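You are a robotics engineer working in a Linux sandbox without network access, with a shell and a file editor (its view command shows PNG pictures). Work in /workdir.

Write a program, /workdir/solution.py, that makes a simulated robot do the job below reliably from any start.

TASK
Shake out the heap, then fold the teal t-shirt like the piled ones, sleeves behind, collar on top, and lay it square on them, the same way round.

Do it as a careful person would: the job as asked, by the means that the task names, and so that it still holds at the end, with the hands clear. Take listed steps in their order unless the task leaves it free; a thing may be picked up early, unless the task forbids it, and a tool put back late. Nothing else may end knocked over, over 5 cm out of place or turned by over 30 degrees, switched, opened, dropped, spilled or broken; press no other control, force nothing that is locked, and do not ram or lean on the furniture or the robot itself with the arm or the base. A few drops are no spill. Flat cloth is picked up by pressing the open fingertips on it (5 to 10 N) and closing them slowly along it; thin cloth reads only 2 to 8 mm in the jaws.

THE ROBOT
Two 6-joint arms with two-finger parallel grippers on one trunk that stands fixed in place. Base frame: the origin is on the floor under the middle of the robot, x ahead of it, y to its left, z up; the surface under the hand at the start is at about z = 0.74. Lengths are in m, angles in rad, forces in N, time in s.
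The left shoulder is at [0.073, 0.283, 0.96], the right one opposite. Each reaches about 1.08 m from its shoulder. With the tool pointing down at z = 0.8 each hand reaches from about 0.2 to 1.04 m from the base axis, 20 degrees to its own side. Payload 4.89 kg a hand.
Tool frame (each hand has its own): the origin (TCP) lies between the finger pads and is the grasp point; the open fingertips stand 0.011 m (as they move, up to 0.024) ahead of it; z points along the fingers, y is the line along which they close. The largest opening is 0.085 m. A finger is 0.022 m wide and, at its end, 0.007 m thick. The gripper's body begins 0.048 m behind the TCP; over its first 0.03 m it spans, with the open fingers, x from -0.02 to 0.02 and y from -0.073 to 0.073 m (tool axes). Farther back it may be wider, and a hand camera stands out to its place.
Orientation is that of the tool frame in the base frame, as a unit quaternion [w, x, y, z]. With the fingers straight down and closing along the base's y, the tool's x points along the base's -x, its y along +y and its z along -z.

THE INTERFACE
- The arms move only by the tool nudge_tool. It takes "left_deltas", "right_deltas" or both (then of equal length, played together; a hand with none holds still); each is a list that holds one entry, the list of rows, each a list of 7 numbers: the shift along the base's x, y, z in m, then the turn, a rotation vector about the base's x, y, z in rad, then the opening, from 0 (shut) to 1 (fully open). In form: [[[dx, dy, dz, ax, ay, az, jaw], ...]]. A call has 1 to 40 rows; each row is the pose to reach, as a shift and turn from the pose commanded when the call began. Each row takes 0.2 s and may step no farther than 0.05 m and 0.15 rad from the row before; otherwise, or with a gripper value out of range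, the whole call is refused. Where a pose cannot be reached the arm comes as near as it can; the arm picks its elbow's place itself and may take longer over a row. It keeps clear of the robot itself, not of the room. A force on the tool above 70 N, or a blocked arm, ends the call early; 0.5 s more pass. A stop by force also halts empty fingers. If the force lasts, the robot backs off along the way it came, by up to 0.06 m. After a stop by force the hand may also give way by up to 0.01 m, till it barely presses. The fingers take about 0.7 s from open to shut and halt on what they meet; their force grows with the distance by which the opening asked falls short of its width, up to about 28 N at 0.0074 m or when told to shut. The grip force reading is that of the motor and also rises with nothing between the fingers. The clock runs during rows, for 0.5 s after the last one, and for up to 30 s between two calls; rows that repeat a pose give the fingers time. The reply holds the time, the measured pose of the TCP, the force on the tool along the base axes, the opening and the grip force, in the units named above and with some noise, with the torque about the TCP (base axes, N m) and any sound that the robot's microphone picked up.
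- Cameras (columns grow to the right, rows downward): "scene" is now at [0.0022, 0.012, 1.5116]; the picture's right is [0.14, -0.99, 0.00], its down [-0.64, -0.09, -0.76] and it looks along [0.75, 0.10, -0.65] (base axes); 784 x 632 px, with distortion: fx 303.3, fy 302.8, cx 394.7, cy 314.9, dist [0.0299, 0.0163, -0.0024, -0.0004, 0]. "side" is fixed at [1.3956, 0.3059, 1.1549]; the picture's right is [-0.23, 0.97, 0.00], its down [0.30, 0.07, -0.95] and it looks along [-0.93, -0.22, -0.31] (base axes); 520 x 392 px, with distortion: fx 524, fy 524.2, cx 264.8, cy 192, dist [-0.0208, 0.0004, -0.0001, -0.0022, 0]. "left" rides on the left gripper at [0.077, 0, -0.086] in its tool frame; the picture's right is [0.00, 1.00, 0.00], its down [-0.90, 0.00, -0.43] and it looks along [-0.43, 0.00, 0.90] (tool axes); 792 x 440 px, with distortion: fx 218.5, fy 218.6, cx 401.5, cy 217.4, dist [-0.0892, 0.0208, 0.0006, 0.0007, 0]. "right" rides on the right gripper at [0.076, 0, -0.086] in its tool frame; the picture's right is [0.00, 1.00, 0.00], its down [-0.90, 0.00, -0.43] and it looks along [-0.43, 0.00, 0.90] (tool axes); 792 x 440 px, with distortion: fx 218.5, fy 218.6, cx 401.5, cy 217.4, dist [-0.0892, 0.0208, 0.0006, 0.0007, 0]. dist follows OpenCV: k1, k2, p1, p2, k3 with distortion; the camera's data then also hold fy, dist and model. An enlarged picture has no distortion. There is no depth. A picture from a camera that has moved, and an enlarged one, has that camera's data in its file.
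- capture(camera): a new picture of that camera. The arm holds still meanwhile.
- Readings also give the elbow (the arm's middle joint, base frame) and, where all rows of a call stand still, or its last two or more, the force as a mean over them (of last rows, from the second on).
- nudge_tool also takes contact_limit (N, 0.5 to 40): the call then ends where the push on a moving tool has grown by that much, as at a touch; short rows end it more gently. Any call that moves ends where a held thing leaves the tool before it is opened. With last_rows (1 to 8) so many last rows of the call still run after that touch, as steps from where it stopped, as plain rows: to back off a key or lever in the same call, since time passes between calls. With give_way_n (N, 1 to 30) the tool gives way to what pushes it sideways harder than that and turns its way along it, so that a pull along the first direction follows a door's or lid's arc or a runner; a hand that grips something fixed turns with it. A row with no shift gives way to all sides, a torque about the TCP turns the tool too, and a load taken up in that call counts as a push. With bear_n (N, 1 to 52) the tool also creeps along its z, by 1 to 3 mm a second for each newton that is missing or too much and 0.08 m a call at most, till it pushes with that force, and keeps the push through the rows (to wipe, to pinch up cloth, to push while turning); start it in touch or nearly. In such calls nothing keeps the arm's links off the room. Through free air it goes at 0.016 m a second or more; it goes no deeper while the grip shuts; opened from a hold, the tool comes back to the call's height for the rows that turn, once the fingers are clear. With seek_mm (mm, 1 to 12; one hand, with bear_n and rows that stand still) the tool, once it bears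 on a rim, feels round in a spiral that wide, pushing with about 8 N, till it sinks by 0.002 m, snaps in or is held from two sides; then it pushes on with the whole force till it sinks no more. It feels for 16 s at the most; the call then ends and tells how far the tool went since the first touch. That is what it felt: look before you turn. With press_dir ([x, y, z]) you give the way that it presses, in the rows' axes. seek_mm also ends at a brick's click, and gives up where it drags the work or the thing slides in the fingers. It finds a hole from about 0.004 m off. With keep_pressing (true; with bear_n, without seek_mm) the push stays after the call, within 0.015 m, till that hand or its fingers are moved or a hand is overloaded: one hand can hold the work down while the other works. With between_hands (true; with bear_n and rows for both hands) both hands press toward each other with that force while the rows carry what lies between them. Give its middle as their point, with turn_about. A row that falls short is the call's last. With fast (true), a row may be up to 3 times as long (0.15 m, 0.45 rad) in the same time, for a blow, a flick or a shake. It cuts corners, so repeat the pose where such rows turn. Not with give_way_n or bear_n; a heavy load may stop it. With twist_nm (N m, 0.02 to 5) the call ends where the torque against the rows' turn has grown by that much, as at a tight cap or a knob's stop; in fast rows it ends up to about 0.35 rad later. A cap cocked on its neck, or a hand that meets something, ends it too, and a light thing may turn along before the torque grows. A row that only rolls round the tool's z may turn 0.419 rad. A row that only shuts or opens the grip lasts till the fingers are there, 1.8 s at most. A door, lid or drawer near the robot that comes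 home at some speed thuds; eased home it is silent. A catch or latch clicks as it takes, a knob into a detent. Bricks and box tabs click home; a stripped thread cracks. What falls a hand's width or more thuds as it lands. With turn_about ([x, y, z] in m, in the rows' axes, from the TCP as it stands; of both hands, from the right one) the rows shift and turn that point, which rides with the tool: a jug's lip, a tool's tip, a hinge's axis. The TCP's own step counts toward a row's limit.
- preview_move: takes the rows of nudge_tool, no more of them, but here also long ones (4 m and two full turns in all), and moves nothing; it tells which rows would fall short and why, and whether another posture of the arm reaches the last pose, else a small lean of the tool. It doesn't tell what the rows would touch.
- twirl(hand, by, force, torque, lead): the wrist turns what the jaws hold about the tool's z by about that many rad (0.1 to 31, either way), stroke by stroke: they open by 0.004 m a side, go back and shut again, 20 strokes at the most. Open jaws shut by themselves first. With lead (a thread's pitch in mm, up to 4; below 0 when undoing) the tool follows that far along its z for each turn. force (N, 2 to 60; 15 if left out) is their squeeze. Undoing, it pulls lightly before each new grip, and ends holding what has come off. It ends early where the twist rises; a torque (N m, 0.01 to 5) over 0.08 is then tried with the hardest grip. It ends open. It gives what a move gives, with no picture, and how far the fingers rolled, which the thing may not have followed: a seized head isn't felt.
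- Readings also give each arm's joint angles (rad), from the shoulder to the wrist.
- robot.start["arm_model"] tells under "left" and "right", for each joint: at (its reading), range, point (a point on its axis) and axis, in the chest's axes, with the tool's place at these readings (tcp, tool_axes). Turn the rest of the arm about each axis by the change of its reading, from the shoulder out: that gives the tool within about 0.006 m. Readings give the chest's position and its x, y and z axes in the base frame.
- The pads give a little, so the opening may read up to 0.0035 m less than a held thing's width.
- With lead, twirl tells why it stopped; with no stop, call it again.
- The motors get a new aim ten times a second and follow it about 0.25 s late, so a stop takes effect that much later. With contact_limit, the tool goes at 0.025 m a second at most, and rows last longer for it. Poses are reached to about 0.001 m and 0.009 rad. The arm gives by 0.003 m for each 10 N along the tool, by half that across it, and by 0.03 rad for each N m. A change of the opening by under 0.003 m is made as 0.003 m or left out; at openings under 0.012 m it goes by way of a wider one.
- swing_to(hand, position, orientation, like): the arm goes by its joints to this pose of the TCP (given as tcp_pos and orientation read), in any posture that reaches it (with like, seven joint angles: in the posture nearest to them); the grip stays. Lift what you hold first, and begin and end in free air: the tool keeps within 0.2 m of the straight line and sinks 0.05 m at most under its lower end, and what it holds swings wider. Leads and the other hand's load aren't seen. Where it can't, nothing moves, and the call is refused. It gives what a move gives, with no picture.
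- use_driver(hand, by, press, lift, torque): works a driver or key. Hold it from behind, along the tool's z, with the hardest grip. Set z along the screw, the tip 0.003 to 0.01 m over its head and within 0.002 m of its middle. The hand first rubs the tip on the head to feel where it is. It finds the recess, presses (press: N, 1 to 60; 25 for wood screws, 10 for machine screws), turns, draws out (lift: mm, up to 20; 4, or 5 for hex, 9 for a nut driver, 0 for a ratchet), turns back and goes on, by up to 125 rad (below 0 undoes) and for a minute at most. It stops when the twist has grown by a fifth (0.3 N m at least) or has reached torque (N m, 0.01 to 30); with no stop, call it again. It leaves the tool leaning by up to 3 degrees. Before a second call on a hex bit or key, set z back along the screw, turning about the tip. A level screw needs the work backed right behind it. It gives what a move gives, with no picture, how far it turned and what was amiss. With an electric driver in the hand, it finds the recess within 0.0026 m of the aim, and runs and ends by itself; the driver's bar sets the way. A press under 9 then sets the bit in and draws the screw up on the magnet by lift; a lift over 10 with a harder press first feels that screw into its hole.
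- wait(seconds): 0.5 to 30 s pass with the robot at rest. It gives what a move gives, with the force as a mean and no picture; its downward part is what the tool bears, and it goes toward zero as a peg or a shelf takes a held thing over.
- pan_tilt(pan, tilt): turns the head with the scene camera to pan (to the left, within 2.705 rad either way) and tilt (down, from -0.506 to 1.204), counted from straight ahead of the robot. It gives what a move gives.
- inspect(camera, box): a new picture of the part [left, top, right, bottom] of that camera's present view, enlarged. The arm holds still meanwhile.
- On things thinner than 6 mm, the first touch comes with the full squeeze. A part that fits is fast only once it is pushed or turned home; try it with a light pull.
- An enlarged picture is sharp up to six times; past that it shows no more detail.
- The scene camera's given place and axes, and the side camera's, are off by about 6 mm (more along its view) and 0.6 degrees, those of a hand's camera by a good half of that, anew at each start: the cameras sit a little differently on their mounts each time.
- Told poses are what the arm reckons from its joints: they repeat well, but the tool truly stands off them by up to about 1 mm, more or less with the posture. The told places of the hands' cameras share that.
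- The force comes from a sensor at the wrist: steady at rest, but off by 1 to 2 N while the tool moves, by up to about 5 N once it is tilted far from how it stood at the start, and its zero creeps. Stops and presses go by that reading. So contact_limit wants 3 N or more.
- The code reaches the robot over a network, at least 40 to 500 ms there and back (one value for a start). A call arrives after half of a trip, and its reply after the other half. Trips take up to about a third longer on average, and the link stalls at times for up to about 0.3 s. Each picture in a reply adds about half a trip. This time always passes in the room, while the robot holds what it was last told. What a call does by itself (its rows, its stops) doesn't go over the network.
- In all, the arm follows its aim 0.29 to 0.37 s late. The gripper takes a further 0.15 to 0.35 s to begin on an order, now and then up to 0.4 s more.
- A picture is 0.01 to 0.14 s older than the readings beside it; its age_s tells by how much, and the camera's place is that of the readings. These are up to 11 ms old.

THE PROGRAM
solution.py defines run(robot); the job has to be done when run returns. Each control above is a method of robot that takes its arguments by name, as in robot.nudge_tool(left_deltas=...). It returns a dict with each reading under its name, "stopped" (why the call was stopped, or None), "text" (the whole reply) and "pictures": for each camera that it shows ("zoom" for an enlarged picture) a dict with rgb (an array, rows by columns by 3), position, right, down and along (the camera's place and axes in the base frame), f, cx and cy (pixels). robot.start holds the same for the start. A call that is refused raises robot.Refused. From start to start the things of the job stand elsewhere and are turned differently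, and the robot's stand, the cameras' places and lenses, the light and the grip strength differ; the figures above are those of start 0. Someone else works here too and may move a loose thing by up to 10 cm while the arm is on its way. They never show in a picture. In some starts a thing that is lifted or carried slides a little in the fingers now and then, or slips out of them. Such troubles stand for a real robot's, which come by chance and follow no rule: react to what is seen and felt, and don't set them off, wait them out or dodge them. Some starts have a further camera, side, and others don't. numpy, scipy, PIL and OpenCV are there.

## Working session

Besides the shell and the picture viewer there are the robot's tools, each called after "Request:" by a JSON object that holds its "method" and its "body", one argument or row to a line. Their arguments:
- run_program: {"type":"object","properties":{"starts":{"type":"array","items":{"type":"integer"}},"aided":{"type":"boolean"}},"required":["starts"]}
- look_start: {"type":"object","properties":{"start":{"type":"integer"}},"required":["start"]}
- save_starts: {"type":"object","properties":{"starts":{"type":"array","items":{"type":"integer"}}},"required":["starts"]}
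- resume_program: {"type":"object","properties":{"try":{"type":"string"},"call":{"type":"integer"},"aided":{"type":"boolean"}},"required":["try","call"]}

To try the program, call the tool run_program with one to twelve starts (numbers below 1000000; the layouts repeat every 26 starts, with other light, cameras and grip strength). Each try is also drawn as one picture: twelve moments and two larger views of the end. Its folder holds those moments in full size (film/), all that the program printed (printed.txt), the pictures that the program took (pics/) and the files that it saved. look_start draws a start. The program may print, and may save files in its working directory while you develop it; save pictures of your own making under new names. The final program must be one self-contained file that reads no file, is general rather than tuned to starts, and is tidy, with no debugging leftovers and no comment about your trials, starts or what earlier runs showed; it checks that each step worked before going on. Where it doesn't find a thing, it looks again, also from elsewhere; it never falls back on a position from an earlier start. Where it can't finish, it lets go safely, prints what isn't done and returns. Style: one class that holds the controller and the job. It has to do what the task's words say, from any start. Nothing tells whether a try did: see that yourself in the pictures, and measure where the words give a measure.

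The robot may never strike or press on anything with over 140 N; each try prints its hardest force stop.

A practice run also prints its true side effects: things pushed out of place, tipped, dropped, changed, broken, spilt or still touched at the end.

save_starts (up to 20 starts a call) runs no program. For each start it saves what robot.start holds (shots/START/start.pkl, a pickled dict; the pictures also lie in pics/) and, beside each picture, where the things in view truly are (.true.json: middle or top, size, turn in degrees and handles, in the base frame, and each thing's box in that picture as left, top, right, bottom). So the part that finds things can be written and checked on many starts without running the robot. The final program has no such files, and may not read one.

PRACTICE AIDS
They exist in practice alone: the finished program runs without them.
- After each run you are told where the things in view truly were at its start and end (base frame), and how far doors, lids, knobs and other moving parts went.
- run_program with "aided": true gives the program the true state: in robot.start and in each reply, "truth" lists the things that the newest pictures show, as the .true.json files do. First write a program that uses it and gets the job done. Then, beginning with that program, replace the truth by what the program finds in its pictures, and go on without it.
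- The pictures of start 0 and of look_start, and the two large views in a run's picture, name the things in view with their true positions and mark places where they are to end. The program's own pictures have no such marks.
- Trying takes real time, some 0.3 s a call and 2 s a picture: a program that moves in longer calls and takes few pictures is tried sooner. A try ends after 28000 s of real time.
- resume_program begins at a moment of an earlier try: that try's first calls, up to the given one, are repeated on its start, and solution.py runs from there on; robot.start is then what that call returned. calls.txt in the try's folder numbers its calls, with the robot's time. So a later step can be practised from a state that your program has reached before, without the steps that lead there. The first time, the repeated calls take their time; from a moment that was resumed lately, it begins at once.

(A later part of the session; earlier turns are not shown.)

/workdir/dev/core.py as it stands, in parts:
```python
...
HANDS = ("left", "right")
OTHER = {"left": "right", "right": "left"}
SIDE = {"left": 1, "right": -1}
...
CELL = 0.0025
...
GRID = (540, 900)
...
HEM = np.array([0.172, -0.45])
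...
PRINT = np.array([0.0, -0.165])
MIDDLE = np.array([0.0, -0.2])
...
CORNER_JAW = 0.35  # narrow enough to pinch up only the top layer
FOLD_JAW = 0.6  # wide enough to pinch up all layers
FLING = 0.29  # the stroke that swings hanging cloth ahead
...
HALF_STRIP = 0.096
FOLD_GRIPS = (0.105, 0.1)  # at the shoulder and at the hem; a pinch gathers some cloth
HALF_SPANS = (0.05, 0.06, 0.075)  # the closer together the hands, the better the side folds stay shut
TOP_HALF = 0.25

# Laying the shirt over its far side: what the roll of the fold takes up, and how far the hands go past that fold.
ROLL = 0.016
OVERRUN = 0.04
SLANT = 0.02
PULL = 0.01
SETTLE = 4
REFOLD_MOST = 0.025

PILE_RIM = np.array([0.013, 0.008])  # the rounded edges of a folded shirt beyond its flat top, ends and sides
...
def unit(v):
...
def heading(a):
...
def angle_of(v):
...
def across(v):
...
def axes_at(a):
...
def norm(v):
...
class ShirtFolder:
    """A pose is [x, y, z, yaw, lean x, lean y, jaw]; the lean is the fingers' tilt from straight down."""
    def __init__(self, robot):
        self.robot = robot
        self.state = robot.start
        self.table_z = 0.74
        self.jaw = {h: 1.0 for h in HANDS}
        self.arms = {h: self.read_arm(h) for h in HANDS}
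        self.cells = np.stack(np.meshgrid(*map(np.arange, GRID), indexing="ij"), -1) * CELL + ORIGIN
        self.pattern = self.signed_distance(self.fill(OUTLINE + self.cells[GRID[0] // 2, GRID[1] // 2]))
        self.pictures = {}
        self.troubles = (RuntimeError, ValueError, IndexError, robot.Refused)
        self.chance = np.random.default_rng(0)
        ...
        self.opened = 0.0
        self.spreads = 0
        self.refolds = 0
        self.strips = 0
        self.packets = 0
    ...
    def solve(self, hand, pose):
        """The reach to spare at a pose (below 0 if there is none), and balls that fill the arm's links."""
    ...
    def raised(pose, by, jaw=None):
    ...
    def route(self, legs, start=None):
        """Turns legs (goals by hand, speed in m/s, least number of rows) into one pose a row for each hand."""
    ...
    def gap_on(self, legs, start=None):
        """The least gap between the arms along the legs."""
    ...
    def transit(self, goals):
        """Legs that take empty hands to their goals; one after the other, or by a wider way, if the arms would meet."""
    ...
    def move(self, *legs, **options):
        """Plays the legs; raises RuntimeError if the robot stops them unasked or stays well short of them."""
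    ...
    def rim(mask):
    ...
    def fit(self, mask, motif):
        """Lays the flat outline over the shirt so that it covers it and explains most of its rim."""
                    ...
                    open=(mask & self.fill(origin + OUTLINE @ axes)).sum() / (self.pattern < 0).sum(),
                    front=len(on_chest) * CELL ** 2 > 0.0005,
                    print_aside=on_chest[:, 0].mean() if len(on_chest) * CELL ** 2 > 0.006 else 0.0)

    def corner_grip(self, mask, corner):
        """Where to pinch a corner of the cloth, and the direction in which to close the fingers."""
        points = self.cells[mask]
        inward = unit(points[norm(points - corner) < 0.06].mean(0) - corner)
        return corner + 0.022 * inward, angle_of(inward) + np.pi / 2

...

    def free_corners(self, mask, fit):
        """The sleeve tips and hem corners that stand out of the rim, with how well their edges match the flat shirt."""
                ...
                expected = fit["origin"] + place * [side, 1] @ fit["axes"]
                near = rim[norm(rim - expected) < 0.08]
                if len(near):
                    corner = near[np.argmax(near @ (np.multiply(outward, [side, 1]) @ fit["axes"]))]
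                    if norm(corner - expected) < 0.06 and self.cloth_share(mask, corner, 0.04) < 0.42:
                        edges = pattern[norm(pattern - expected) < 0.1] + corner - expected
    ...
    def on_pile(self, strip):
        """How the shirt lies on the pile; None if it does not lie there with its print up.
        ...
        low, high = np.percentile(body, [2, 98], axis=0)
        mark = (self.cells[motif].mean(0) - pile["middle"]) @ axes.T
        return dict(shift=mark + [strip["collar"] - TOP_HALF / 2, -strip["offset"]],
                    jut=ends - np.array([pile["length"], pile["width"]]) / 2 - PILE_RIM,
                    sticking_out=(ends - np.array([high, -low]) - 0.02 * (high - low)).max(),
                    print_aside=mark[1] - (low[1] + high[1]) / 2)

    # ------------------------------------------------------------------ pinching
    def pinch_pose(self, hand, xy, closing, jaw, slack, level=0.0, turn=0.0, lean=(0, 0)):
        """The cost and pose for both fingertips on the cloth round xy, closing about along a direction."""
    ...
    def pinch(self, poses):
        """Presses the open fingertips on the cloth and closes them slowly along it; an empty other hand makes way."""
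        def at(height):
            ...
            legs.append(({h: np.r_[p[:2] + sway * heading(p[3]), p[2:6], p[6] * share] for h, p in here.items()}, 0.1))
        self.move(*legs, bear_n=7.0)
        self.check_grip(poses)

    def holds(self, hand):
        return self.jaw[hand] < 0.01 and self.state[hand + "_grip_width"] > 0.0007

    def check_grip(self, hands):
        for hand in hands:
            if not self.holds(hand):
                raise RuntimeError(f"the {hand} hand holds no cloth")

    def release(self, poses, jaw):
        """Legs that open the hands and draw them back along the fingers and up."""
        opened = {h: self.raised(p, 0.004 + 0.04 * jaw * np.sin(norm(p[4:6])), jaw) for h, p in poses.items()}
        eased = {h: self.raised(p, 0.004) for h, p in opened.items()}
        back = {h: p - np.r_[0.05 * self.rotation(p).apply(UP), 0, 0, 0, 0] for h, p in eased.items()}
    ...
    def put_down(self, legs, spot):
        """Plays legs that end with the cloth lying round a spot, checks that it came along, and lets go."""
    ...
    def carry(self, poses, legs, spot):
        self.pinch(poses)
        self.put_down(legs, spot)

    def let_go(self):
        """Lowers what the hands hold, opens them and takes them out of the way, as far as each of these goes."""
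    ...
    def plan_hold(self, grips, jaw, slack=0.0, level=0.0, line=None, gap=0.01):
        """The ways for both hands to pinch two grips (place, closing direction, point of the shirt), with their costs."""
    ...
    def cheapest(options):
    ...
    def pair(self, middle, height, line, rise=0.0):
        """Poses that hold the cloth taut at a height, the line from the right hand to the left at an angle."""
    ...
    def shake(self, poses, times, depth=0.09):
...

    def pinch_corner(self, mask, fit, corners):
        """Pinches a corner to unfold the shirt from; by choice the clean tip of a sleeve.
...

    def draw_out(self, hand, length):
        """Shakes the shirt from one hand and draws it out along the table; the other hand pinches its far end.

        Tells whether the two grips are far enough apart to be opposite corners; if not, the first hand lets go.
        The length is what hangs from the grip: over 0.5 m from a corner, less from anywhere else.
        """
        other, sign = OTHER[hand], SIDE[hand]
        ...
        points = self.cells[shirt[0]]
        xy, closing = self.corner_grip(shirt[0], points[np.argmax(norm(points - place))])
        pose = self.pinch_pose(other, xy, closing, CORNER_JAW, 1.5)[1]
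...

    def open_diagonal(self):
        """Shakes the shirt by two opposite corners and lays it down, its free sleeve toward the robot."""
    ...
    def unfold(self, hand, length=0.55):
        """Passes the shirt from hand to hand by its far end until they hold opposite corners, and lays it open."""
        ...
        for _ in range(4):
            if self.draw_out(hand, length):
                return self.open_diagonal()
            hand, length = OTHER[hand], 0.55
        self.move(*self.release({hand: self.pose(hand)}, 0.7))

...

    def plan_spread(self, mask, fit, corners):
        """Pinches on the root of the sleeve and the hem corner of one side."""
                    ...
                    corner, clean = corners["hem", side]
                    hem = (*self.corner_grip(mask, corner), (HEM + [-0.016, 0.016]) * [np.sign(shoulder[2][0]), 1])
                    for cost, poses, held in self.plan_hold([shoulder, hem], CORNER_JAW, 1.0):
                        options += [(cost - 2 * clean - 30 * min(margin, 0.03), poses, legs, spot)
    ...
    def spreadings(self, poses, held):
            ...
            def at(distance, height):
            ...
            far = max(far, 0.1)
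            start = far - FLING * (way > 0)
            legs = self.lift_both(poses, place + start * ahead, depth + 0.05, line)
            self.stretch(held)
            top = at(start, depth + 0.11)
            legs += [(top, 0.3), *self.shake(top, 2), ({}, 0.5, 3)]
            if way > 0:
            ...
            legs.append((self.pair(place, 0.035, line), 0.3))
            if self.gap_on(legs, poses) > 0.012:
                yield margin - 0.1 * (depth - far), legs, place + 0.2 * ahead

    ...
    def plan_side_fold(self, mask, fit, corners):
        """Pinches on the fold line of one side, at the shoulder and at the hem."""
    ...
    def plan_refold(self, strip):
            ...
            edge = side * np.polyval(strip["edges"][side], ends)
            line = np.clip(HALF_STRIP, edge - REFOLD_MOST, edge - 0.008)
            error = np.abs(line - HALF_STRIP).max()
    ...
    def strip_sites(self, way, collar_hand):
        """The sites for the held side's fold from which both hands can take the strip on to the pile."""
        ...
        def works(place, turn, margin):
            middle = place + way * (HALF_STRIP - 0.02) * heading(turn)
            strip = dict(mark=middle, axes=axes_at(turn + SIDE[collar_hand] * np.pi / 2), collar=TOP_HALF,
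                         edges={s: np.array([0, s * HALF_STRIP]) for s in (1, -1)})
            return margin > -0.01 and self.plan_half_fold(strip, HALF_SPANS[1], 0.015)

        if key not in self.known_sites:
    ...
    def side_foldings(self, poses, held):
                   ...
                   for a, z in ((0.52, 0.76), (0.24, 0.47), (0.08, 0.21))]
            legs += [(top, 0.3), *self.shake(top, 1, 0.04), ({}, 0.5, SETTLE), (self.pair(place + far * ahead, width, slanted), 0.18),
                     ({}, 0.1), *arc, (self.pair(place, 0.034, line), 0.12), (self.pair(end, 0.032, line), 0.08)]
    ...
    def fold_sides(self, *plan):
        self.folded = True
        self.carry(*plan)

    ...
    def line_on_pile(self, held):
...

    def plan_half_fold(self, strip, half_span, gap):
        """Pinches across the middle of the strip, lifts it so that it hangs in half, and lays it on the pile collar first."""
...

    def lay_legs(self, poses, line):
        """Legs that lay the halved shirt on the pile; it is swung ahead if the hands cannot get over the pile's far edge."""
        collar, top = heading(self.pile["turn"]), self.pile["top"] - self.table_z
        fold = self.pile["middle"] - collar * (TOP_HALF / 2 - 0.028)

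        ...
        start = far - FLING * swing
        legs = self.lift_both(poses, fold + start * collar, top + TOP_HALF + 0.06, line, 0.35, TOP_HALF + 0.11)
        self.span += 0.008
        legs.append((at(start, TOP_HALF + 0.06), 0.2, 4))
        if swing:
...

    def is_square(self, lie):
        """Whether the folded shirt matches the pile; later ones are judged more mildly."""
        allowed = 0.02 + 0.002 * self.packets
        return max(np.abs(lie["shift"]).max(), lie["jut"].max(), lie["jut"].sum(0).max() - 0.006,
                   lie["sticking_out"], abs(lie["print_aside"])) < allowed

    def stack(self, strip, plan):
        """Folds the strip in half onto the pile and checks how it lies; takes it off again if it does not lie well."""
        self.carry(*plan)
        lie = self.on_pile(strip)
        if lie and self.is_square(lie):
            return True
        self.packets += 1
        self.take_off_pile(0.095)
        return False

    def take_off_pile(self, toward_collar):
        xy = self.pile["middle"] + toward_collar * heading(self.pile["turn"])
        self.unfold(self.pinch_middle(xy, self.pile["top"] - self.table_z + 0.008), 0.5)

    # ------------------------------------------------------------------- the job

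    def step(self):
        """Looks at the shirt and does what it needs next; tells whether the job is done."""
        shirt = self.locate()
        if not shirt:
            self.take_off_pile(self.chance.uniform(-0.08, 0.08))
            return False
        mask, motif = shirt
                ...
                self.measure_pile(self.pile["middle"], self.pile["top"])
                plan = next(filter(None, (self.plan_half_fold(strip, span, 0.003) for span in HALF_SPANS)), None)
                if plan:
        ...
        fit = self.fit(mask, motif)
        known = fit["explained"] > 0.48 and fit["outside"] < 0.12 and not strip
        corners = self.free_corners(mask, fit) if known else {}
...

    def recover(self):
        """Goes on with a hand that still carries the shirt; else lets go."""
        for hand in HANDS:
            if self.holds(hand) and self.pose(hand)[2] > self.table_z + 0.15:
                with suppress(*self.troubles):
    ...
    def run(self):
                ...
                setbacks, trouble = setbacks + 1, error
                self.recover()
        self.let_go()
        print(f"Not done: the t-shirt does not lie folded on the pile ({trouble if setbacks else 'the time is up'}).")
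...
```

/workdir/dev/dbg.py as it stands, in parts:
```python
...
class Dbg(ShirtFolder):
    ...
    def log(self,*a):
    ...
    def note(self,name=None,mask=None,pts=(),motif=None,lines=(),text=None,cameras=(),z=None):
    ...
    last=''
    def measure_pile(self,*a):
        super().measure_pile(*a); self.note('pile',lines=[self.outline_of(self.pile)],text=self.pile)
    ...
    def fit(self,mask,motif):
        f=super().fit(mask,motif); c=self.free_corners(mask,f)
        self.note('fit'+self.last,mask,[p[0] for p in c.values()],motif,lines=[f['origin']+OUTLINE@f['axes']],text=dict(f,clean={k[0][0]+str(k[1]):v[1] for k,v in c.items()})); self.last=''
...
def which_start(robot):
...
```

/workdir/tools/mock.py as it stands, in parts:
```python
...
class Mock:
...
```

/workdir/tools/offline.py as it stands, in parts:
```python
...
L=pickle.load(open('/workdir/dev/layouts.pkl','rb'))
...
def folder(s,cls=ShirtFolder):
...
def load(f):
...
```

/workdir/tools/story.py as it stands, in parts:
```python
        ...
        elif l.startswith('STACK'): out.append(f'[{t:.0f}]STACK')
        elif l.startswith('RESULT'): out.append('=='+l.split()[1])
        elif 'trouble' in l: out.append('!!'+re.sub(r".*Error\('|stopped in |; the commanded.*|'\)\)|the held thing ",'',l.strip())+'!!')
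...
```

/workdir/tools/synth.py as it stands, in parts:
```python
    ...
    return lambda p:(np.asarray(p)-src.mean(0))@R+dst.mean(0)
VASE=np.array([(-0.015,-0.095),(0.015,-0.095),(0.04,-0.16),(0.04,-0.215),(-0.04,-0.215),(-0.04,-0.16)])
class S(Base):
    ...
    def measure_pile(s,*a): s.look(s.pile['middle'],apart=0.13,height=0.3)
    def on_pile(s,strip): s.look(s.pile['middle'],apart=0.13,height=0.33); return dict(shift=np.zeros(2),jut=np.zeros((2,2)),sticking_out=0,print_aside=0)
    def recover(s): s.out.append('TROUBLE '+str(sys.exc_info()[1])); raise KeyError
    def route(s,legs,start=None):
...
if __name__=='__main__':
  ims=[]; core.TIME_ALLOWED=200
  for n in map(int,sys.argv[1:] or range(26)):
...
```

```bash
cd /workdir/dev; python3 - <<'E'
s=open('core.py').read()
def rep(a,b,n=1):
    global s
    assert s.count(a)==n,(a,s.count(a))
    s=s.replace(a,b)
def cut(a,b,new):
    global s
    i=s.index(a); j=s.index(b,i); s=s[:i]+new+s[j:]

rep('''HALF_SPANS = (0.05, 0.06, 0.075)  # the closer together the hands, the better the side folds stay shut
''','''HALF_SPANS = (0.06, 0.072)  # wider only if the arms need it, for the side folds then open more easily
''')
rep('''# Laying the shirt over its far side: what the roll of the fold takes up, and how far the hands go past that fold.
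ROLL = 0.016
OVERRUN = 0.04
SLANT = 0.02
PULL = 0.01
SETTLE = 4
REFOLD_MOST = 0.025
''','''# Laying the shirt over its far side.
ROLL = 0.016  # cloth that the roll of the fold takes up
OVERRUN = 0.04  # how far the hands go past that fold
SLANT = 0.02  # how much farther at one end than at the other, as the sleeve lands first
PULL = 0.01  # the last pull, which takes out the slack
''')
rep("*self.shake(top, 1, 0.04), ({}, 0.5, SETTLE)","*self.shake(top, 1, 0.04), ({}, 0.5, 7)")
rep("edge - REFOLD_MOST","edge - 0.025")
rep("self.plan_half_fold(strip, HALF_SPANS[1], 0.015)","self.plan_half_fold(strip, HALF_SPANS[0], 0.015)")
rep('''        self.spreads = 0
        self.refolds = 0
''','''        self.restarts = 0
        self.spreads = 0
        self.refolds = 0
''')

# fit / corners
rep('''                    front=len(on_chest) * CELL ** 2 > 0.0005,
                    print_aside=on_chest[:, 0].mean() if len(on_chest) * CELL ** 2 > 0.006 else 0.0)
''','''                    front=len(on_chest) * CELL ** 2 > 0.0005,
                    print_aside=on_chest[:, 0].mean() if len(on_chest) * CELL ** 2 > 0.0062 else None)
''')
rep('''    def corner_grip(self, mask, corner):
        """Where to pinch a corner of the cloth, and the direction in which to close the fingers."""''','''    def corner_grip(self, mask, corner, depth=0.022):
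        """Where to pinch the cloth at a point of its rim, and the direction in which to close the fingers."""''')
rep("return corner + 0.022 * inward,","return corner + depth * inward,")
rep('''    def free_corners(self, mask, fit):''','''    def free_corners(self, mask, fit, within):''')
rep("near = rim[norm(rim - expected) < 0.08]","near = rim[norm(rim - expected) < within + 0.02]")
rep("if norm(corner - expected) < 0.06 and","if norm(corner - expected) < within and")

# on_pile
rep('''        mark = (self.cells[motif].mean(0) - pile["middle"]) @ axes.T
        return dict(shift=mark + [strip["collar"] - TOP_HALF / 2, -strip["offset"]],
                    jut=ends - np.array([pile["length"], pile["width"]]) / 2 - PILE_RIM,
                    sticking_out=(ends - np.array([high, -low]) - 0.02 * (high - low)).max(),
                    print_aside=mark[1] - (low[1] + high[1]) / 2)
''','''        marks = (self.cells[motif] - pile["middle"]) @ axes.T
        mark = marks.mean(0)
        neck = 3 * marks[marks[:, 0] > mark[0] + 0.025, 1].mean() - 2 * mark[1]
        return dict(shift=mark + [strip["collar"] - TOP_HALF / 2, -strip["offset"]],
                    jut=ends - np.array([pile["length"], pile["width"]]) / 2 - PILE_RIM,
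                    sticking_out=(ends - np.array([high, -low]) - 0.02 * (high - low)).max(),
                    aside=np.array([mark[1], neck]) - (low[1] + high[1]) / 2, fold=low[0] - 0.004)
''')

# pinching
rep('''        self.move(*legs, bear_n=7.0)
        self.check_grip(poses)
''','''        self.move(*legs, bear_n=7.0)

    def rim_pose(self, hand, mask, place, level=0.0, depth=0.022, jaw=CORNER_JAW):
        return self.pinch_pose(hand, *self.corner_grip(mask, place, depth), jaw, 1.5, level)[1]

    def pinch_rim(self, hand, mask, place, level=0.0):
        """Pinches the cloth just inside its rim; if it is missed, again farther in and with wider jaws."""
        for depth, jaw in ((0.022, CORNER_JAW), (0.034, 0.5), (0.046, 0.7)):
            pose = self.rim_pose(hand, mask, place, level, depth, jaw)
            if pose is not None:
                self.pinch({hand: pose})
                if self.holds(hand):
                    return
        raise RuntimeError("the cloth could not be pinched")
''')
rep('''        self.pinch(poses)
        self.put_down(legs, spot)
''','''        self.pinch(poses)
        self.check_grip(HANDS)
        self.put_down(legs, spot)
''')
cut("    def pinch_corner(self","    def draw_out(",'''    def restart(self, mask, fit, corners):
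        """Unfolds the shirt anew, by turns from a corner and from the middle of a long side, which opens folds.

        A sleeve is preferred, and a hand such that the print comes up and the collar lies where there is room to fold.
        """
        self.restarts += 1
        options = []
        for hand in HANDS:
            base = self.arms[hand]["base"][:2]
            options += [(20 + 100 * norm(place - self.spot) + 3 * norm(place - base), hand, place, 0.45) for place in self.rim(mask)[::6]]
            for (kind, side), (place, clean) in corners.items() if self.restarts % 2 else ():
                collar_hand = OTHER[hand] if kind == "hem" else hand
                cramped = 4 * (not self.strip_sites(1, collar_hand)) + self.dead_ends[collar_hand]
                face_down = (hand == "left") != ((side > 0) == fit["front"])
                options.append((4 * (1 - clean) + 2.5 * (kind == "hem") + cramped + 2 * face_down, hand, place, 0.55))
        self.unfold_from(mask, options)

    def unfold_from(self, mask, options, level=0.0):
        """Unfolds the shirt by the cheapest of some options (cost, hand, place on the rim, length that will hang) in reach."""
        for _, hand, place, length in sorted(options, key=lambda option: option[0] + self.chance.random()):
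            if self.rim_pose(hand, mask, place, level) is not None:
                self.pinch_rim(hand, mask, place, level)
                return self.unfold(hand, length)
        raise RuntimeError("the shirt is out of reach")

''')
rep('''        """Shakes the shirt from one hand and draws it out along the table; the other hand pinches its far end.

        Tells whether the two grips are far enough apart to be opposite corners; if not, the first hand lets go.
        The length is what hangs from the grip: over 0.5 m from a corner, less from anywhere else.
        """''','''        """Shakes the shirt from one hand, draws it out along the table and pinches its far end; gives the hands that hold it.

        The first hand keeps its hold only if the two grips are far enough apart to be opposite corners.
        The length is what hangs from the grip: over 0.5 m from a corner, less from anywhere else.
        """''')
cut('''        xy, closing = self.corner_grip(shirt[0], points[np.argmax''','''    def open_diagonal''','''        end = points[np.argmax(norm(points - place))]
        taker = hand if self.rim_pose(other, shirt[0], end) is None else other
        opposite = taker == other and length > 0.5 and norm(end - place) > 0.47
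        if not opposite:
            self.move(*self.release({hand: self.pose(hand)}, 0.9))
        self.pinch_rim(taker, shirt[0], end)
        return HANDS if opposite else [taker]

''')
rep('''            if self.draw_out(hand, length):
                return self.open_diagonal()
            hand, length = OTHER[hand], 0.55
''','''            hands = self.draw_out(hand, length)
            if len(hands) == 2:
                return self.open_diagonal()
            hand, length = hands[0], 0.55
''')

# spread
rep('''                    hem = (*self.corner_grip(mask, corner), (HEM + [-0.016, 0.016]) * [np.sign(shoulder[2][0]), 1])
''','''                    hem = self.hem_grip(mask, fit, corner, np.sign(shoulder[2][0]))
''')
rep('''    def plan_spread(self''','''    def hem_grip(self, mask, fit, corner, side):
        return (*self.corner_grip(mask, corner), (HEM + [-0.016, 0.016]) * [side, 1])

    def plan_spread(self''')
rep('''            start = far - FLING * (way > 0)
''','''            start = max(far - FLING, -FLING if way > 0 else -0.05)
''')
cut('''            legs += [(top, 0.3), *self.shake(top, 2), ({}, 0.5, 3)]''','''            if self.gap_on(legs, poses) > 0.012:
                yield margin - 0.1''','''            legs += [(top, 0.3), *self.shake(top, 2), ({}, 0.5, 3), (at(far, depth + 0.08), 0.74, 2), (at(0.3 * far, 0.17), 0.74),
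                     (self.pair(place, 0.035, line), 0.3)]
''')
rep('''        self.folded = True
        self.carry(*plan)''','''        self.folded, self.restarts = True, 1
        self.carry(*plan)''')

# half fold
rep('''            middle = place + way * (HALF_STRIP - 0.02) * heading(turn)
            strip = dict(mark=middle, axes=axes_at(turn + SIDE[collar_hand] * np.pi / 2), collar=TOP_HALF,
                         edges={s: np.array([0, s * HALF_STRIP]) for s in (1, -1)})
            return margin > -0.01 and self.plan_half_fold(strip, HALF_SPANS[0], 0.015)
''','''            middle = place + way * (HALF_STRIP - 0.02) * heading(turn)
            return margin > -0.01 and self.plan_lay(middle, turn + SIDE[collar_hand] * np.pi / 2, HALF_SPANS[:1], 0.015)
''')
cut('''    def plan_half_fold(''','''    def lay_legs(''','''    def plan_half_fold(self, strip):
        """Pinches across the middle of the strip."""
        along = strip["collar"] - TOP_HALF
        centre = (strip["edges"][1] + strip["edges"][-1]) / 2
        return self.plan_lay(strip["mark"] + (along, np.polyval(centre, along)) @ strip["axes"],
                             angle_of(strip["axes"][0] + strip["axes"][1] * centre[0]))

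    def plan_lay(self, middle, facing, spans=HALF_SPANS, gap=0.003, level=0.004):
        """Lifts the shirt by a line across it, so that it hangs in half, and lays it on the pile collar first."""
        options = []
        for span in spans:
            grips = [(middle + s * span * across(heading(facing)), facing, (-s * span, MIDDLE[1])) for s in (1, -1)]
            for cost, poses, held in self.plan_hold(grips, FOLD_JAW, level=level, line=self.line_on_pile, gap=gap):
                legs = self.lay_legs(poses, self.line_on_pile(held))
                if self.gap_on(legs, poses) > gap:
                    options.append((cost, poses, legs, self.pile["middle"]))
            if options:
                break
        return self.cheapest(options)

''')
rep("fold = self.pile[\"middle\"] - collar * (TOP_HALF / 2 - 0.028)","fold = self.pile[\"middle\"] - collar * (TOP_HALF / 2 - 0.023)")
rep("top + TOP_HALF + 0.06, line, 0.35, TOP_HALF + 0.11)","top + TOP_HALF + 0.06, line, 0.15, top + TOP_HALF + 0.07)")
rep("legs.append((at(start, TOP_HALF + 0.06), 0.2, 4))","legs.append((at(start, TOP_HALF + 0.06), 0.2, 12))")
cut('''    def is_square(''','''    # ------------------------------------------------------------------- the job''','''    def is_square(self, lie):
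        """Whether the folded shirt matches the pile; later ones are judged more mildly."""
        allowed = min(0.02 + 0.0015 * self.packets, 0.025)
        return max(np.abs(lie["shift"]).max(), lie["jut"].max(), lie["jut"].sum(0).max() - 0.004,
                   lie["sticking_out"] + 0.005, np.abs(lie["aside"]).max() - 0.002) < allowed

    def stack(self, strip, plan):
        """Folds the strip in half onto the pile and checks how it lies; lays it again if need be, else takes it off."""
        for again in (True, False):
            self.carry(*plan)
            lie = self.on_pile(strip)
            if lie and self.is_square(lie):
                return True
            plan = again and lie and self.plan_lay(self.pile["middle"] + (lie["fold"] + 0.014, lie["shift"][1]) @ axes_at(self.pile["turn"]),
                                                   self.pile["turn"], level=self.pile["top"] - self.table_z + 0.014)
            if not plan:
                break
        self.packets += 1
        self.take_off_pile()
        return False

    def take_off_pile(self):
        """Takes the shirt off the pile by its fold, off the middle so that a sleeve falls out."""
        places = [self.pile["middle"] + (-self.pile["length"] / 2, aside) @ axes_at(self.pile["turn"]) for aside in (-0.05, 0.05)]
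        options = [(5 * norm(place - self.arms[hand]["base"][:2]), hand, place, 0.42) for hand in HANDS for place in places]
        self.unfold_from(self.off_pile < 0, options, self.pile["top"] - self.table_z + 0.012)

''')
rep("self.take_off_pile(self.chance.uniform(-0.08, 0.08))","self.take_off_pile()")
rep('''plan = next(filter(None, (self.plan_half_fold(strip, span, 0.003) for span in HALF_SPANS)), None)''','''plan = self.plan_half_fold(strip)''')
cut('''        known = fit["explained"] > 0.48''','''    def recover(self''','''        whole_print = fit["print_aside"] is not None
        known = not strip and fit["outside"] < 0.12 and (fit["explained"] > 0.48 and fit["open"] > 0.54 or whole_print and fit["open"] > 0.6)
        corners = self.free_corners(mask, fit, 0.08) if known else {}
        self.opened = max(self.opened, fit["open"] * known)
        flat = known and whole_print and fit["open"] > 0.72 and self.opened > (0.82 if self.spreads < 2 else 0.75)
        fold = flat and self.plan_side_fold(mask, fit, self.free_corners(mask, fit, 0.045))
        spread = not fold and self.spreads < 3 and self.plan_spread(mask, fit, corners)
        if fold:
            self.fold_sides(*fold)
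        elif spread:
            self.spread(*spread)
        else:
            self.restart(mask, fit, corners)
        return False

''')
rep('''    def recover(self):
        """Goes on with a hand that still carries the shirt; else lets go."""
        for hand in HANDS:
            if self.holds(hand) and self.pose(hand)[2] > self.table_z + 0.15:''','''    def recover(self, trouble):
        """Goes on with a hand that still carries the shirt and had no part in the trouble; else lets go."""
        for hand in HANDS:
            if self.holds(hand) and self.pose(hand)[2] > self.table_z + 0.15 and f"{hand} hand" not in str(trouble):''')
rep("                self.recover()\n","                self.recover(error)\n")
open('core.py','w').write(s)
E
cd ../tools; cat > t_print.py <<'E'
from offline import *
for f in sorted(glob.glob('/workdir/runs/012_*/d*_fit-s*.pkl')):
    b,d=load(f); un=lambda m:np.unpackbits(m)[:GRID[0]*GRID[1]].reshape(GRID)>0
    mask,mo=un(d['mask']),un(d['motif']); F=b.fit(mask,mo); fc=(b.cells[mo]-F['origin'])@F['axes'].T-PRINT
    S=[t for t in d['truth'] if t['name']=='teal t-shirt'][0]
    print(f.split('runs/')[1],'print %.4f on chest %.4f'%(mo.sum()*CELL**2,(norm(fc)<0.085).sum()*CELL**2),'open %.2f expl %.2f out %.2f true %.2f'%(F['open'],F['explained'],F['outside'],S['lies_open']),{k[0][0]+str(k[1]):round(v[1],2) for k,v in b.free_corners(mask,F,0.08).items()},list(b.free_corners(mask,F,0.045)))
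E
python3 t_print.py
```

```text
012_start1067/d08_fit-sp.pkl print 0.0076 on chest 0.0076 open 0.84 expl 0.58 out 0.00 true 0.82 {'s-1': 0.84, 'h1': 0.78, 'h-1': 0.21} [('sleeve', -1), ('hem', 1)]
012_start1067/d15_fit-spA.pkl print 0.0000 on chest 0.0000 open 0.91 expl 0.81 out 0.00 true 0.88 {'s1': 0.66, 's-1': 1.0, 'h1': 0.87, 'h-1': 1.0} [('sleeve', -1), ('hem', 1), ('hem', -1)]
012_start1067/d16_fit-sp.pkl print 0.0079 on chest 0.0079 open 0.97 expl 0.91 out 0.00 true 0.95 {'s-1': 0.92, 'h1': 1.0, 'h-1': 1.0} [('sleeve', -1), ('hem', 1), ('hem', -1)]
012_start108/d06_fit-sp.pkl print 0.0075 on chest 0.0075 open 0.93 expl 0.93 out 0.00 true 0.91 {'s-1': 0.94, 'h1': 0.91, 'h-1': 0.95} [('sleeve', -1), ('hem', 1), ('hem', -1)]
012_start137/d06_fit-sp.pkl print 0.0074 on chest 0.0074 open 0.92 expl 0.90 out 0.00 true 0.91 {'s-1': 0.97, 'h1': 1.0, 'h-1': 0.72} [('sleeve', -1), ('hem', 1), ('hem', -1)]
012_start2008/d06_fit-sp.pkl print 0.0074 on chest 0.0074 open 0.87 expl 0.72 out 0.00 true 0.85 {'s-1': 1.0, 'h1': 0.68, 'h-1': 0.51} [('sleeve', -1), ('hem', 1)]
012_start2008/d07_fit-sp.pkl print 0.0076 on chest 0.0076 open 0.87 expl 0.74 out 0.00 true 0.85 {'s1': 0.48, 's-1': 1.0, 'h1': 1.0, 'h-1': 0.35} [('sleeve', -1), ('hem', 1)]
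012_start2008/d14_fit-spA.pkl print 0.0077 on chest 0.0077 open 0.87 expl 0.68 out 0.00 true 0.84 {'s-1': 0.55, 'h1': 0.68, 'h-1': 1.0} [('sleeve', -1), ('hem', 1), ('hem', -1)]
012_start257/d08_fit-spA.pkl print 0.0082 on chest 0.0082 open 0.67 expl 0.47 out 0.00 true 0.66 {'s-1': 0.58, 'h1': 0.71} [('sleeve', -1)]
012_start257/d13_fit-sp.pkl print 0.0088 on chest 0.0088 open 0.85 expl 0.63 out 0.00 true 0.85 {'s1': 0.87, 'h1': 0.44, 'h-1': 0.68} [('sleeve', 1), ('hem', -1)]
012_start26016/d10_fit-spA.pkl print 0.0080 on chest 0.0080 open 0.65 expl 0.47 out 0.00 true 0.65 {'s-1': 1.0, 'h1': 0.37} [('sleeve', -1)]
012_start26016/d13_fit-spA.pkl print 0.0080 on chest 0.0075 open 0.87 expl 0.69 out 0.01 true 0.86 {'s-1': 0.62, 'h1': 1.0, 'h-1': 1.0} [('sleeve', -1), ('hem', 1), ('hem', -1)]
012_start3137/d06_fit-sp.pkl print 0.0081 on chest 0.0080 open 0.79 expl 0.59 out 0.00 true 0.79 {'s-1': 0.73, 'h1': 0.65} [('sleeve', -1), ('hem', 1)]
012_start3137/d07_fit-sp.pkl print 0.0081 on chest 0.0081 open 0.79 expl 0.68 out 0.00 true 0.80 {'s-1': 1.0, 'h1': 0.67, 'h-1': 0.75} [('sleeve', -1), ('hem', -1)]
012_start3137/d10_fit-spA.pkl print 0.0081 on chest 0.0081 open 0.74 expl 0.44 out 0.00 true 0.74 {'s1': 1.0, 'h-1': 0.41} [('sleeve', 1), ('hem', -1)]
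012_start3137/d13_fit-spA.pkl print 0.0079 on chest 0.0078 open 0.73 expl 0.46 out 0.00 true 0.71 {'s1': 0.97, 'h1': 1.0, 'h-1': 0.67} [('sleeve', 1), ('hem', 1), ('hem', -1)]
012_start393/d08_fit-sp.pkl print 0.0076 on chest 0.0076 open 0.87 expl 0.75 out 0.00 true 0.85 {'s1': 1.0, 'h-1': 0.78} [('sleeve', 1), ('hem', -1)]
012_start52038/d06_fit-sp.pkl print 0.0091 on chest 0.0091 open 0.84 expl 0.75 out 0.00 true 0.87 {'s-1': 0.75, 'h1': 1.0, 'h-1': 0.94} [('sleeve', -1), ('hem', 1), ('hem', -1)]
012_start57/d07_fit-sp.pkl print 0.0055 on chest 0.0055 open 0.74 expl 0.48 out 0.02 true 0.74 {'s1': 0.7, 'h1': 1.0, 'h-1': 0.9} [('hem', 1)]
012_start57/d08_fit-sp.pkl print 0.0061 on chest 0.0060 open 0.77 expl 0.51 out 0.01 true 0.76 {'s1': 0.67, 's-1': 0.75, 'h1': 0.72, 'h-1': 0.74} [('hem', 1)]
012_start7809/d08_fit-spA.pkl print 0.0000 on chest 0.0000 open 0.90 expl 0.76 out 0.00 true 0.86 {'s1': 0.89, 's-1': 0.44, 'h1': 0.67, 'h-1': 0.25} [('hem', 1)]
012_start7809/d09_fit-sp.pkl print 0.0074 on chest 0.0074 open 0.92 expl 0.93 out 0.00 true 0.90 {'s1': 1.0, 'h1': 1.0, 'h-1': 0.67} [('sleeve', 1), ('hem', 1), ('hem', -1)]
012_start89/d06_fit-sp.pkl print 0.0086 on chest 0.0086 open 0.67 expl 0.51 out 0.00 true 0.69 {'s-1': 1.0, 'h1': 0.61} [('sleeve', -1)]
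012_start89/d14_fit-sp.pkl print 0.0084 on chest 0.0084 open 0.87 expl 0.72 out 0.00 true 0.90 {'s-1': 1.0, 'h1': 1.0, 'h-1': 0.75} [('sleeve', -1), ('hem', 1), ('hem', -1)]
```

```bash
cd /workdir/dev; sed -i 's/CELL \*\* 2 > 0.0062 else None/CELL ** 2 > 0.0066 else None/' core.py
python3 - <<'E'
s=open('dbg.py').read()
s=s.replace("c=self.free_corners(mask,f)","c=self.free_corners(mask,f,0.08)")
s=s.replace("""    def recover(self):
        self.note(text=('trouble',sys.exc_info()[1])); return super().recover()""","""    def recover(self,e):
        self.note(text=('trouble',e))
        if not isinstance(e,RuntimeError): self.log(traceback.format_exc())
        return super().recover(e)
    def unfold(self,hand,length=0.55):
        self.log('UNFOLD',hand,length); return super().unfold(hand,length)
    def pinch(self,poses):
        super().pinch(poses)
        if not all(self.holds(h) for h in poses): self.log('MISSED',poses)""")
open('dbg.py','w').write(s)
s=open('../tools/synth.py').read()
i=s.index("    def pinch_corner"); j=s.index("    def measure_pile")
s=s[:i]+'''    def restart(s,*a): s.a=a; return super().restart(*a)
    def unfold(s,h,length=0.55):
        if length==0.55:
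            a=s.a; p=s.pose(h)[:2]; c=min(a[2].items(),key=lambda kv:norm(kv[1][0]-p)); (kind,side)=c[0]
            s.out.append('CORNER'+h[0]+kind[0]); s.BACK=h!=('left' if (side>0)==(s.vase is not None) else 'right'); s.FLIP=1 if (h=='left')==(kind=='hem') else -1
        elif length>0.4: s.out.append('EDGE'); s.stage='heap'; s.BACK=False
        return super().unfold(h,length)
'''+s[j:]
s=s.replace("return dict(shift=np.zeros(2),jut=np.zeros((2,2)),sticking_out=0,print_aside=0)","s.nlay=getattr(s,'nlay',0)+1; s.out.append('on'); return dict(shift=np.zeros(2),jut=np.zeros((2,2)),sticking_out=0.1*(s.nlay<=int(os.environ.get('BAD',0))),aside=np.zeros(2),fold=-0.11)")
s=s.replace("def recover(s):","def recover(s,e):")
s=s.replace("VASE=np.array([(-0.015,-0.095),(0.015,-0.095),(0.04,-0.16),(0.04,-0.215),(-0.04,-0.215),(-0.04,-0.16)])","VASE=np.array([(-0.018,-0.095),(0.018,-0.095),(0.04,-0.16),(0.04,-0.215),(-0.04,-0.215),(-0.04,-0.16)])")
s=s.replace("core.TIME_ALLOWED=200","core.TIME_ALLOWED=400")
open('../tools/synth.py','w').write(s)
s=open('../tools/story.py').read()
s=s.replace("        elif l.startswith('RESULT')","        elif l.startswith('UNFOLD'): out.append({'0.4':'H','0.55':'C','0.45':'E','0.42':'P'}[l.split()[2]])\n        elif l.startswith('MISSED'): out.append('miss')\n        elif l.startswith('SQUARE'): out.append('sq'+l.split()[1][0])\n        elif l.startswith('RESULT')")
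open('../tools/story.py','w').write(s)
E
cat > /workdir/solution.py <<'E'
import sys
sys.path.insert(0, '/workdir/dev')
from dbg import *
class Exp(Dbg):
    nvar = 0
    forced = False
    def hem_grip(self, mask, fit, corner, side):
        D = (0.035, 0.06)[self.nvar % 2]
        rim = self.rim(mask)
        ring = rim[np.abs(norm(rim - corner) - D) < CELL]
        place = ring[np.argmax(ring @ fit["axes"][1])]
        along = unit(place - corner)
        inward = across(along) * np.sign(across(along) @ (self.spot - corner))
        return place + 0.013 * inward, angle_of(along), (HEM + [-0.013, D]) * [side, 1]
    def spread(self, *plan):
        self.log('VAR', (0.035, 0.06)[self.nvar % 2]); self.nvar += 1
        return super().spread(*plan)
    def is_square(self, lie):
        ok = super().is_square(lie); self.log('SQUARE', ok)
        if not self.forced:
            self.forced = True
            return False
        return ok
    def stack(self, strip, plan):
        done = super().stack(strip, plan); self.log('RESULT', done)
        if done and not os.environ.get('EXP'):
            axes = axes_at(self.pile['turn'])
            xy = self.pile['middle'] + (-0.085, 0) @ axes
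            hand = min(HANDS, key=lambda h: norm(xy - self.arms[h]['base'][:2]))
            pose = self.pinch_pose(hand, xy, self.pile['turn'] + np.pi / 2, 1.0, 0.0, self.pile['top'] - self.table_z + 0.02)[1]
            if pose is not None:
                self.move(*self.transit({hand: self.raised(pose, 0.08), OTHER[hand]: self.aside(OTHER[hand], pose)}), ({hand: pose}, 0.2))
                self.move(({hand: self.pose(hand)}, 0.1, 8), bear_n=10.0)
                self.move(({hand: self.raised(pose, 0.1)}, 0.2))
                self.log('PRESSED'); self.on_pile(strip)
            if self.state['clock'] < 215:
                self.take_off_pile(); return False
        return done
import os
def run(robot):
    try:
        d = Exp(robot); d.nvar = which_start(robot)
        core.TIME_ALLOWED = 310
        d.run()
    except Exception:
        open('log.txt', 'a').write(traceback.format_exc()); print(traceback.format_exc()[-600:])
E
cd /workdir/tools; (EXP=1 OUT=a python3 synth.py 0 1 2 3 4 5 6 7 8 9 10 11 12 | grep -v "^The t-sh" > /tmp/s1.txt 2>&1 &  EXP=1 BAD=2 BACK=1 FLIP=1 OUT=b python3 synth.py 13 17 23 9 5 6 11 1| grep -v "^The t-sh" > /tmp/s2.txt 2>&1; wait); cat /tmp/s1.txt /tmp/s2.txt
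```

```text
0 112 cpu3 diag spread side lay 0.128 gap 0.033 on on
1 109 cpu3 diag spread side lay 0.125 gap 0.014 on on
2 112 cpu3 diag spread side lay 0.128 gap 0.046 on on
3 111 cpu3 diag spread side lay 0.128 gap 0.042 on on
4 110 cpu3 diag spread side lay 0.128 gap 0.019 on on
5 111 cpu2 diag spread side lay 0.128 gap 0.035 on on
6 110 cpu2 diag spread side lay 0.128 gap 0.017 on on
7 110 cpu2 diag spread side lay 0.128 gap 0.047 on on
8 112 cpu3 diag spread side lay 0.128 gap 0.042 on on
9 111 cpu4 diag spread side lay 0.127 gap 0.019 on on
10 112 cpu3 diag spread side lay 0.128 gap 0.039 on on
11 110 cpu3 diag spread side lay 0.127 gap 0.014 on on
12 112 cpu3 diag spread side lay 0.128 gap 0.042 on on
(594, 1890, 3)
13 206 cpu5 diag spreadA side lay 0.128 gap 0.094 on on EDGE diag spread side lay 0.128 gap 0.094 on
17 231 cpu6 diag CORNERls diag spread side lay 0.123 gap 0.038 on on EDGE diag spread side lay 0.123 gap 0.038 on
23 212 cpu8 diag spreadA side lay 0.128 gap 0.021 <<put_down reach -0.032 clear 0.021 L779>> on on EDGE diag spread side lay 0.128 gap 0.021 <<put_down reach -0.032 clear 0.021 L779>> on
9 205 cpu9 diag spreadA side lay 0.127 gap 0.019 on on EDGE diag spread side lay 0.127 gap 0.019 on
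5 231 cpu8 diag CORNERrs diag spreadA side lay 0.128 gap 0.035 on on EDGE diag spread side lay 0.128 gap 0.035 on
6 207 cpu5 diag spreadA side lay 0.124 gap 0.039 on on EDGE diag spread side lay 0.124 gap 0.039 on
11 236 cpu6 diag CORNERls diag spread side lay 0.122 gap 0.030 <<pinch reach 0.006 clear 0.004 L740>> <<pinch reach 0.013 clear 0.002 L747>> on on EDGE diag spread side lay 0.122 gap 0.030 <<pinch reach 0.006 clear 0.004 L740>> <<pinch reach 0.013 clear 0.002 L747>> on
1 206 cpu5 diag spreadA side lay 0.124 gap 0.039 on on EDGE diag spread side lay 0.124 gap 0.039 on
(396, 1890, 3)
```

```bash
cd /workdir/dev; python3 - <<'E'
s=open('core.py').read()
a='''self.pile["turn"], level=self.pile["top"] - self.table_z + 0.014)'''
assert a in s
s=s.replace(a,'''self.pile["turn"], gap=0.01, level=self.pile["top"] - self.table_z + 0.014)''')
open('core.py','w').write(s)
E
cd ../tools; cat > /tmp/t.py <<'E'
import os,sys; sys.path.insert(0,'/workdir/tools'); os.chdir('/workdir/tools'); os.environ['BACK']='1'; os.environ['FLIP']='1'
from synth import *
class T(S):
    def stack(s,strip,plan):
        print('pile',s.pile['middle'],s.pile['turn']); print(plan[0])
        for l in plan[1]: print({h:(p[:6],round(s.solve(h,p)[0],3)) for h,p in l[0].items()},l[1:])
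        paths=ShirtFolder.route(s,plan[1],plan[0]); print({h:np.array([s.solve(h,p)[0] for p in ps]) for h,ps in paths.items()})
        raise KeyError
n=23
b=folder(n,T); b.robot=Mock(n); b.troubles=(RuntimeError,Mock.Refused); b.heap=b.spot=L[n]['heap']; b.out=[]; b.drawn=[]; b.helds={}
try: b.run()
except KeyError: pass
E
python3 /tmp/t.py
```

```text
pile [ 0.425 -0.207] -1.5184364492350668
{'left': array([ 0.614, -0.351,  0.767, -0.36 ,  0.328, -0.123,  0.6  ]), 'right': array([ 0.734, -0.396,  0.767, -0.36 , -0.328,  0.123,  0.6  ])}
{'left': (array([ 0.614, -0.351,  1.101, -0.36 ,  0.444, -0.286]), 0.007), 'right': (array([ 0.734, -0.396,  1.101, -0.36 , -0.328,  0.123]), 0.045)} (0.25,)
{'left': (array([ 0.596, -0.297,  1.1  , -0.633,  0.282, -0.207]), 0.019), 'right': (array([ 0.699, -0.373,  1.1  , -0.633, -0.282,  0.207]), 0.086)} (0.15,)
{'left': (array([ 0.582, -0.247,  1.099, -0.906,  0.216, -0.275]), 0.068), 'right': (array([ 0.661, -0.348,  1.099, -0.906, -0.216,  0.275]), 0.135)} (0.15,)
{'left': (array([ 0.571, -0.201,  1.098, -1.179,  0.134, -0.323]), 0.103), 'right': (array([ 0.62 , -0.319,  1.098, -1.179, -0.134,  0.323]), 0.19)} (0.15,)
{'left': (array([ 0.562, -0.158,  1.097, -1.452,  0.042, -0.348]), 0.125), 'right': (array([ 0.577, -0.286,  1.097, -1.452, -0.042,  0.348]), 0.248)} (0.15,)
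{'left': (array([ 0.554, -0.121,  1.096, -1.725, -0.054, -0.346]), 0.135), 'right': (array([ 0.534, -0.248,  1.096, -1.725,  0.054,  0.346]), 0.23)} (0.15,)
{'left': (array([ 0.544, -0.088,  1.095, -1.997, -0.145, -0.319]), 0.138), 'right': (array([ 0.491, -0.205,  1.095, -1.997,  0.145,  0.319]), 0.18)} (0.15,)
{'left': (array([ 0.533, -0.06 ,  1.094, -2.27 , -0.225, -0.268]), 0.136), 'right': (array([ 0.45 , -0.158,  1.094, -2.27 ,  0.225,  0.268]), 0.151)} (0.15,)
{'left': (array([ 0.519, -0.035,  1.093, -2.543, -0.289, -0.197]), 0.134), 'right': (array([ 0.413, -0.107,  1.093, -2.412,  0.289,  0.197]), 0.151)} (0.15,)
{'left': (array([ 0.501, -0.013,  1.092, -2.816, -0.332, -0.112]), 0.135), 'right': (array([ 0.379, -0.054,  1.092, -2.275,  0.332,  0.112]), 0.077)} (0.15,)
{'left': (array([ 0.478,  0.008,  1.091, -3.089, -0.35 , -0.018]), 0.143), 'right': (array([ 0.35 ,  0.001,  1.091, -2.147,  0.35 ,  0.018]), 0.015)} (0.15,)
{'left': (array([ 0.482,  0.008,  1.091, -3.089, -0.35 , -0.018]), 0.14), 'right': (array([ 0.346,  0.001,  1.091, -2.142,  0.35 ,  0.018]), 0.014)} (0.2, 12)
{'left': (array([ 0.497, -0.281,  1.081, -3.089, -0.244, -0.188]), 0.009), 'right': (array([ 0.361, -0.288,  1.081, -2.858,  0.35 ,  0.018]), 0.0)} (0.74,)
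{'left': (array([ 0.497, -0.281,  0.971, -3.089, -0.323, -0.061]), 0.012), 'right': (array([ 0.361, -0.288,  0.971, -2.858,  0.35 ,  0.018]), 0.0)} (0.74,)
{'left': (array([ 0.493, -0.209,  0.891, -3.089, -0.35 , -0.018]), 0.078), 'right': (array([ 0.357, -0.217,  0.891, -2.631,  0.35 ,  0.018]), 0.046)} (0.5,)
{'left': (array([ 0.49 , -0.142,  0.841, -3.089, -0.35 , -0.018]), 0.142), 'right': (array([ 0.354, -0.149,  0.841, -2.446,  0.35 ,  0.018]), 0.037)} (0.18,)
{'left': (array([ 0.488, -0.102,  0.815, -3.089, -0.35 , -0.018]), 0.177), 'right': (array([ 0.352, -0.109,  0.815, -2.351,  0.35 ,  0.018]), 0.024)} (0.12,)
{'left': array([0.034, 0.036, 0.035, 0.032, 0.026, 0.018, 0.007, 0.012, 0.016, 0.019, 0.036, 0.052, 0.068, 0.08 , 0.091, 0.103, 0.11 , 0.118, 0.125, 0.129, 0.132, 0.135, 0.136, 0.137, 0.138, 0.137, 0.136,
       0.136, 0.135, 0.134, 0.134, 0.134, 0.134, 0.135, 0.138, 0.14 , 0.143, 0.142, 0.142, 0.142, 0.142, 0.142, 0.141, 0.141, 0.141, 0.141, 0.141, 0.14 , 0.14 , 0.081, 0.009, 0.012, 0.046, 0.078,
       0.1  , 0.121, 0.142, 0.16 , 0.177]), 'right': array([ 0.149,  0.139,  0.126,  0.11 ,  0.091,  0.069,  0.045,  0.058,  0.072,  0.086,  0.102,  0.119,  0.135,  0.154,  0.172,  0.19 ,  0.21 ,  0.229,  0.248,  0.266,  0.251,  0.23 ,  0.212,  0.196,
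        0.18 ,  0.169,  0.159,  0.151,  0.149,  0.149,  0.151,  0.133,  0.105,  0.077,  0.053,  0.032,  0.015,  0.015,  0.015,  0.015,  0.015,  0.014,  0.014,  0.014,  0.014,  0.014,  0.014,  0.014,
        0.014, -0.032,  0.   ,  0.   ,  0.021,  0.046,  0.056,  0.043,  0.037,  0.028,  0.024])}
```

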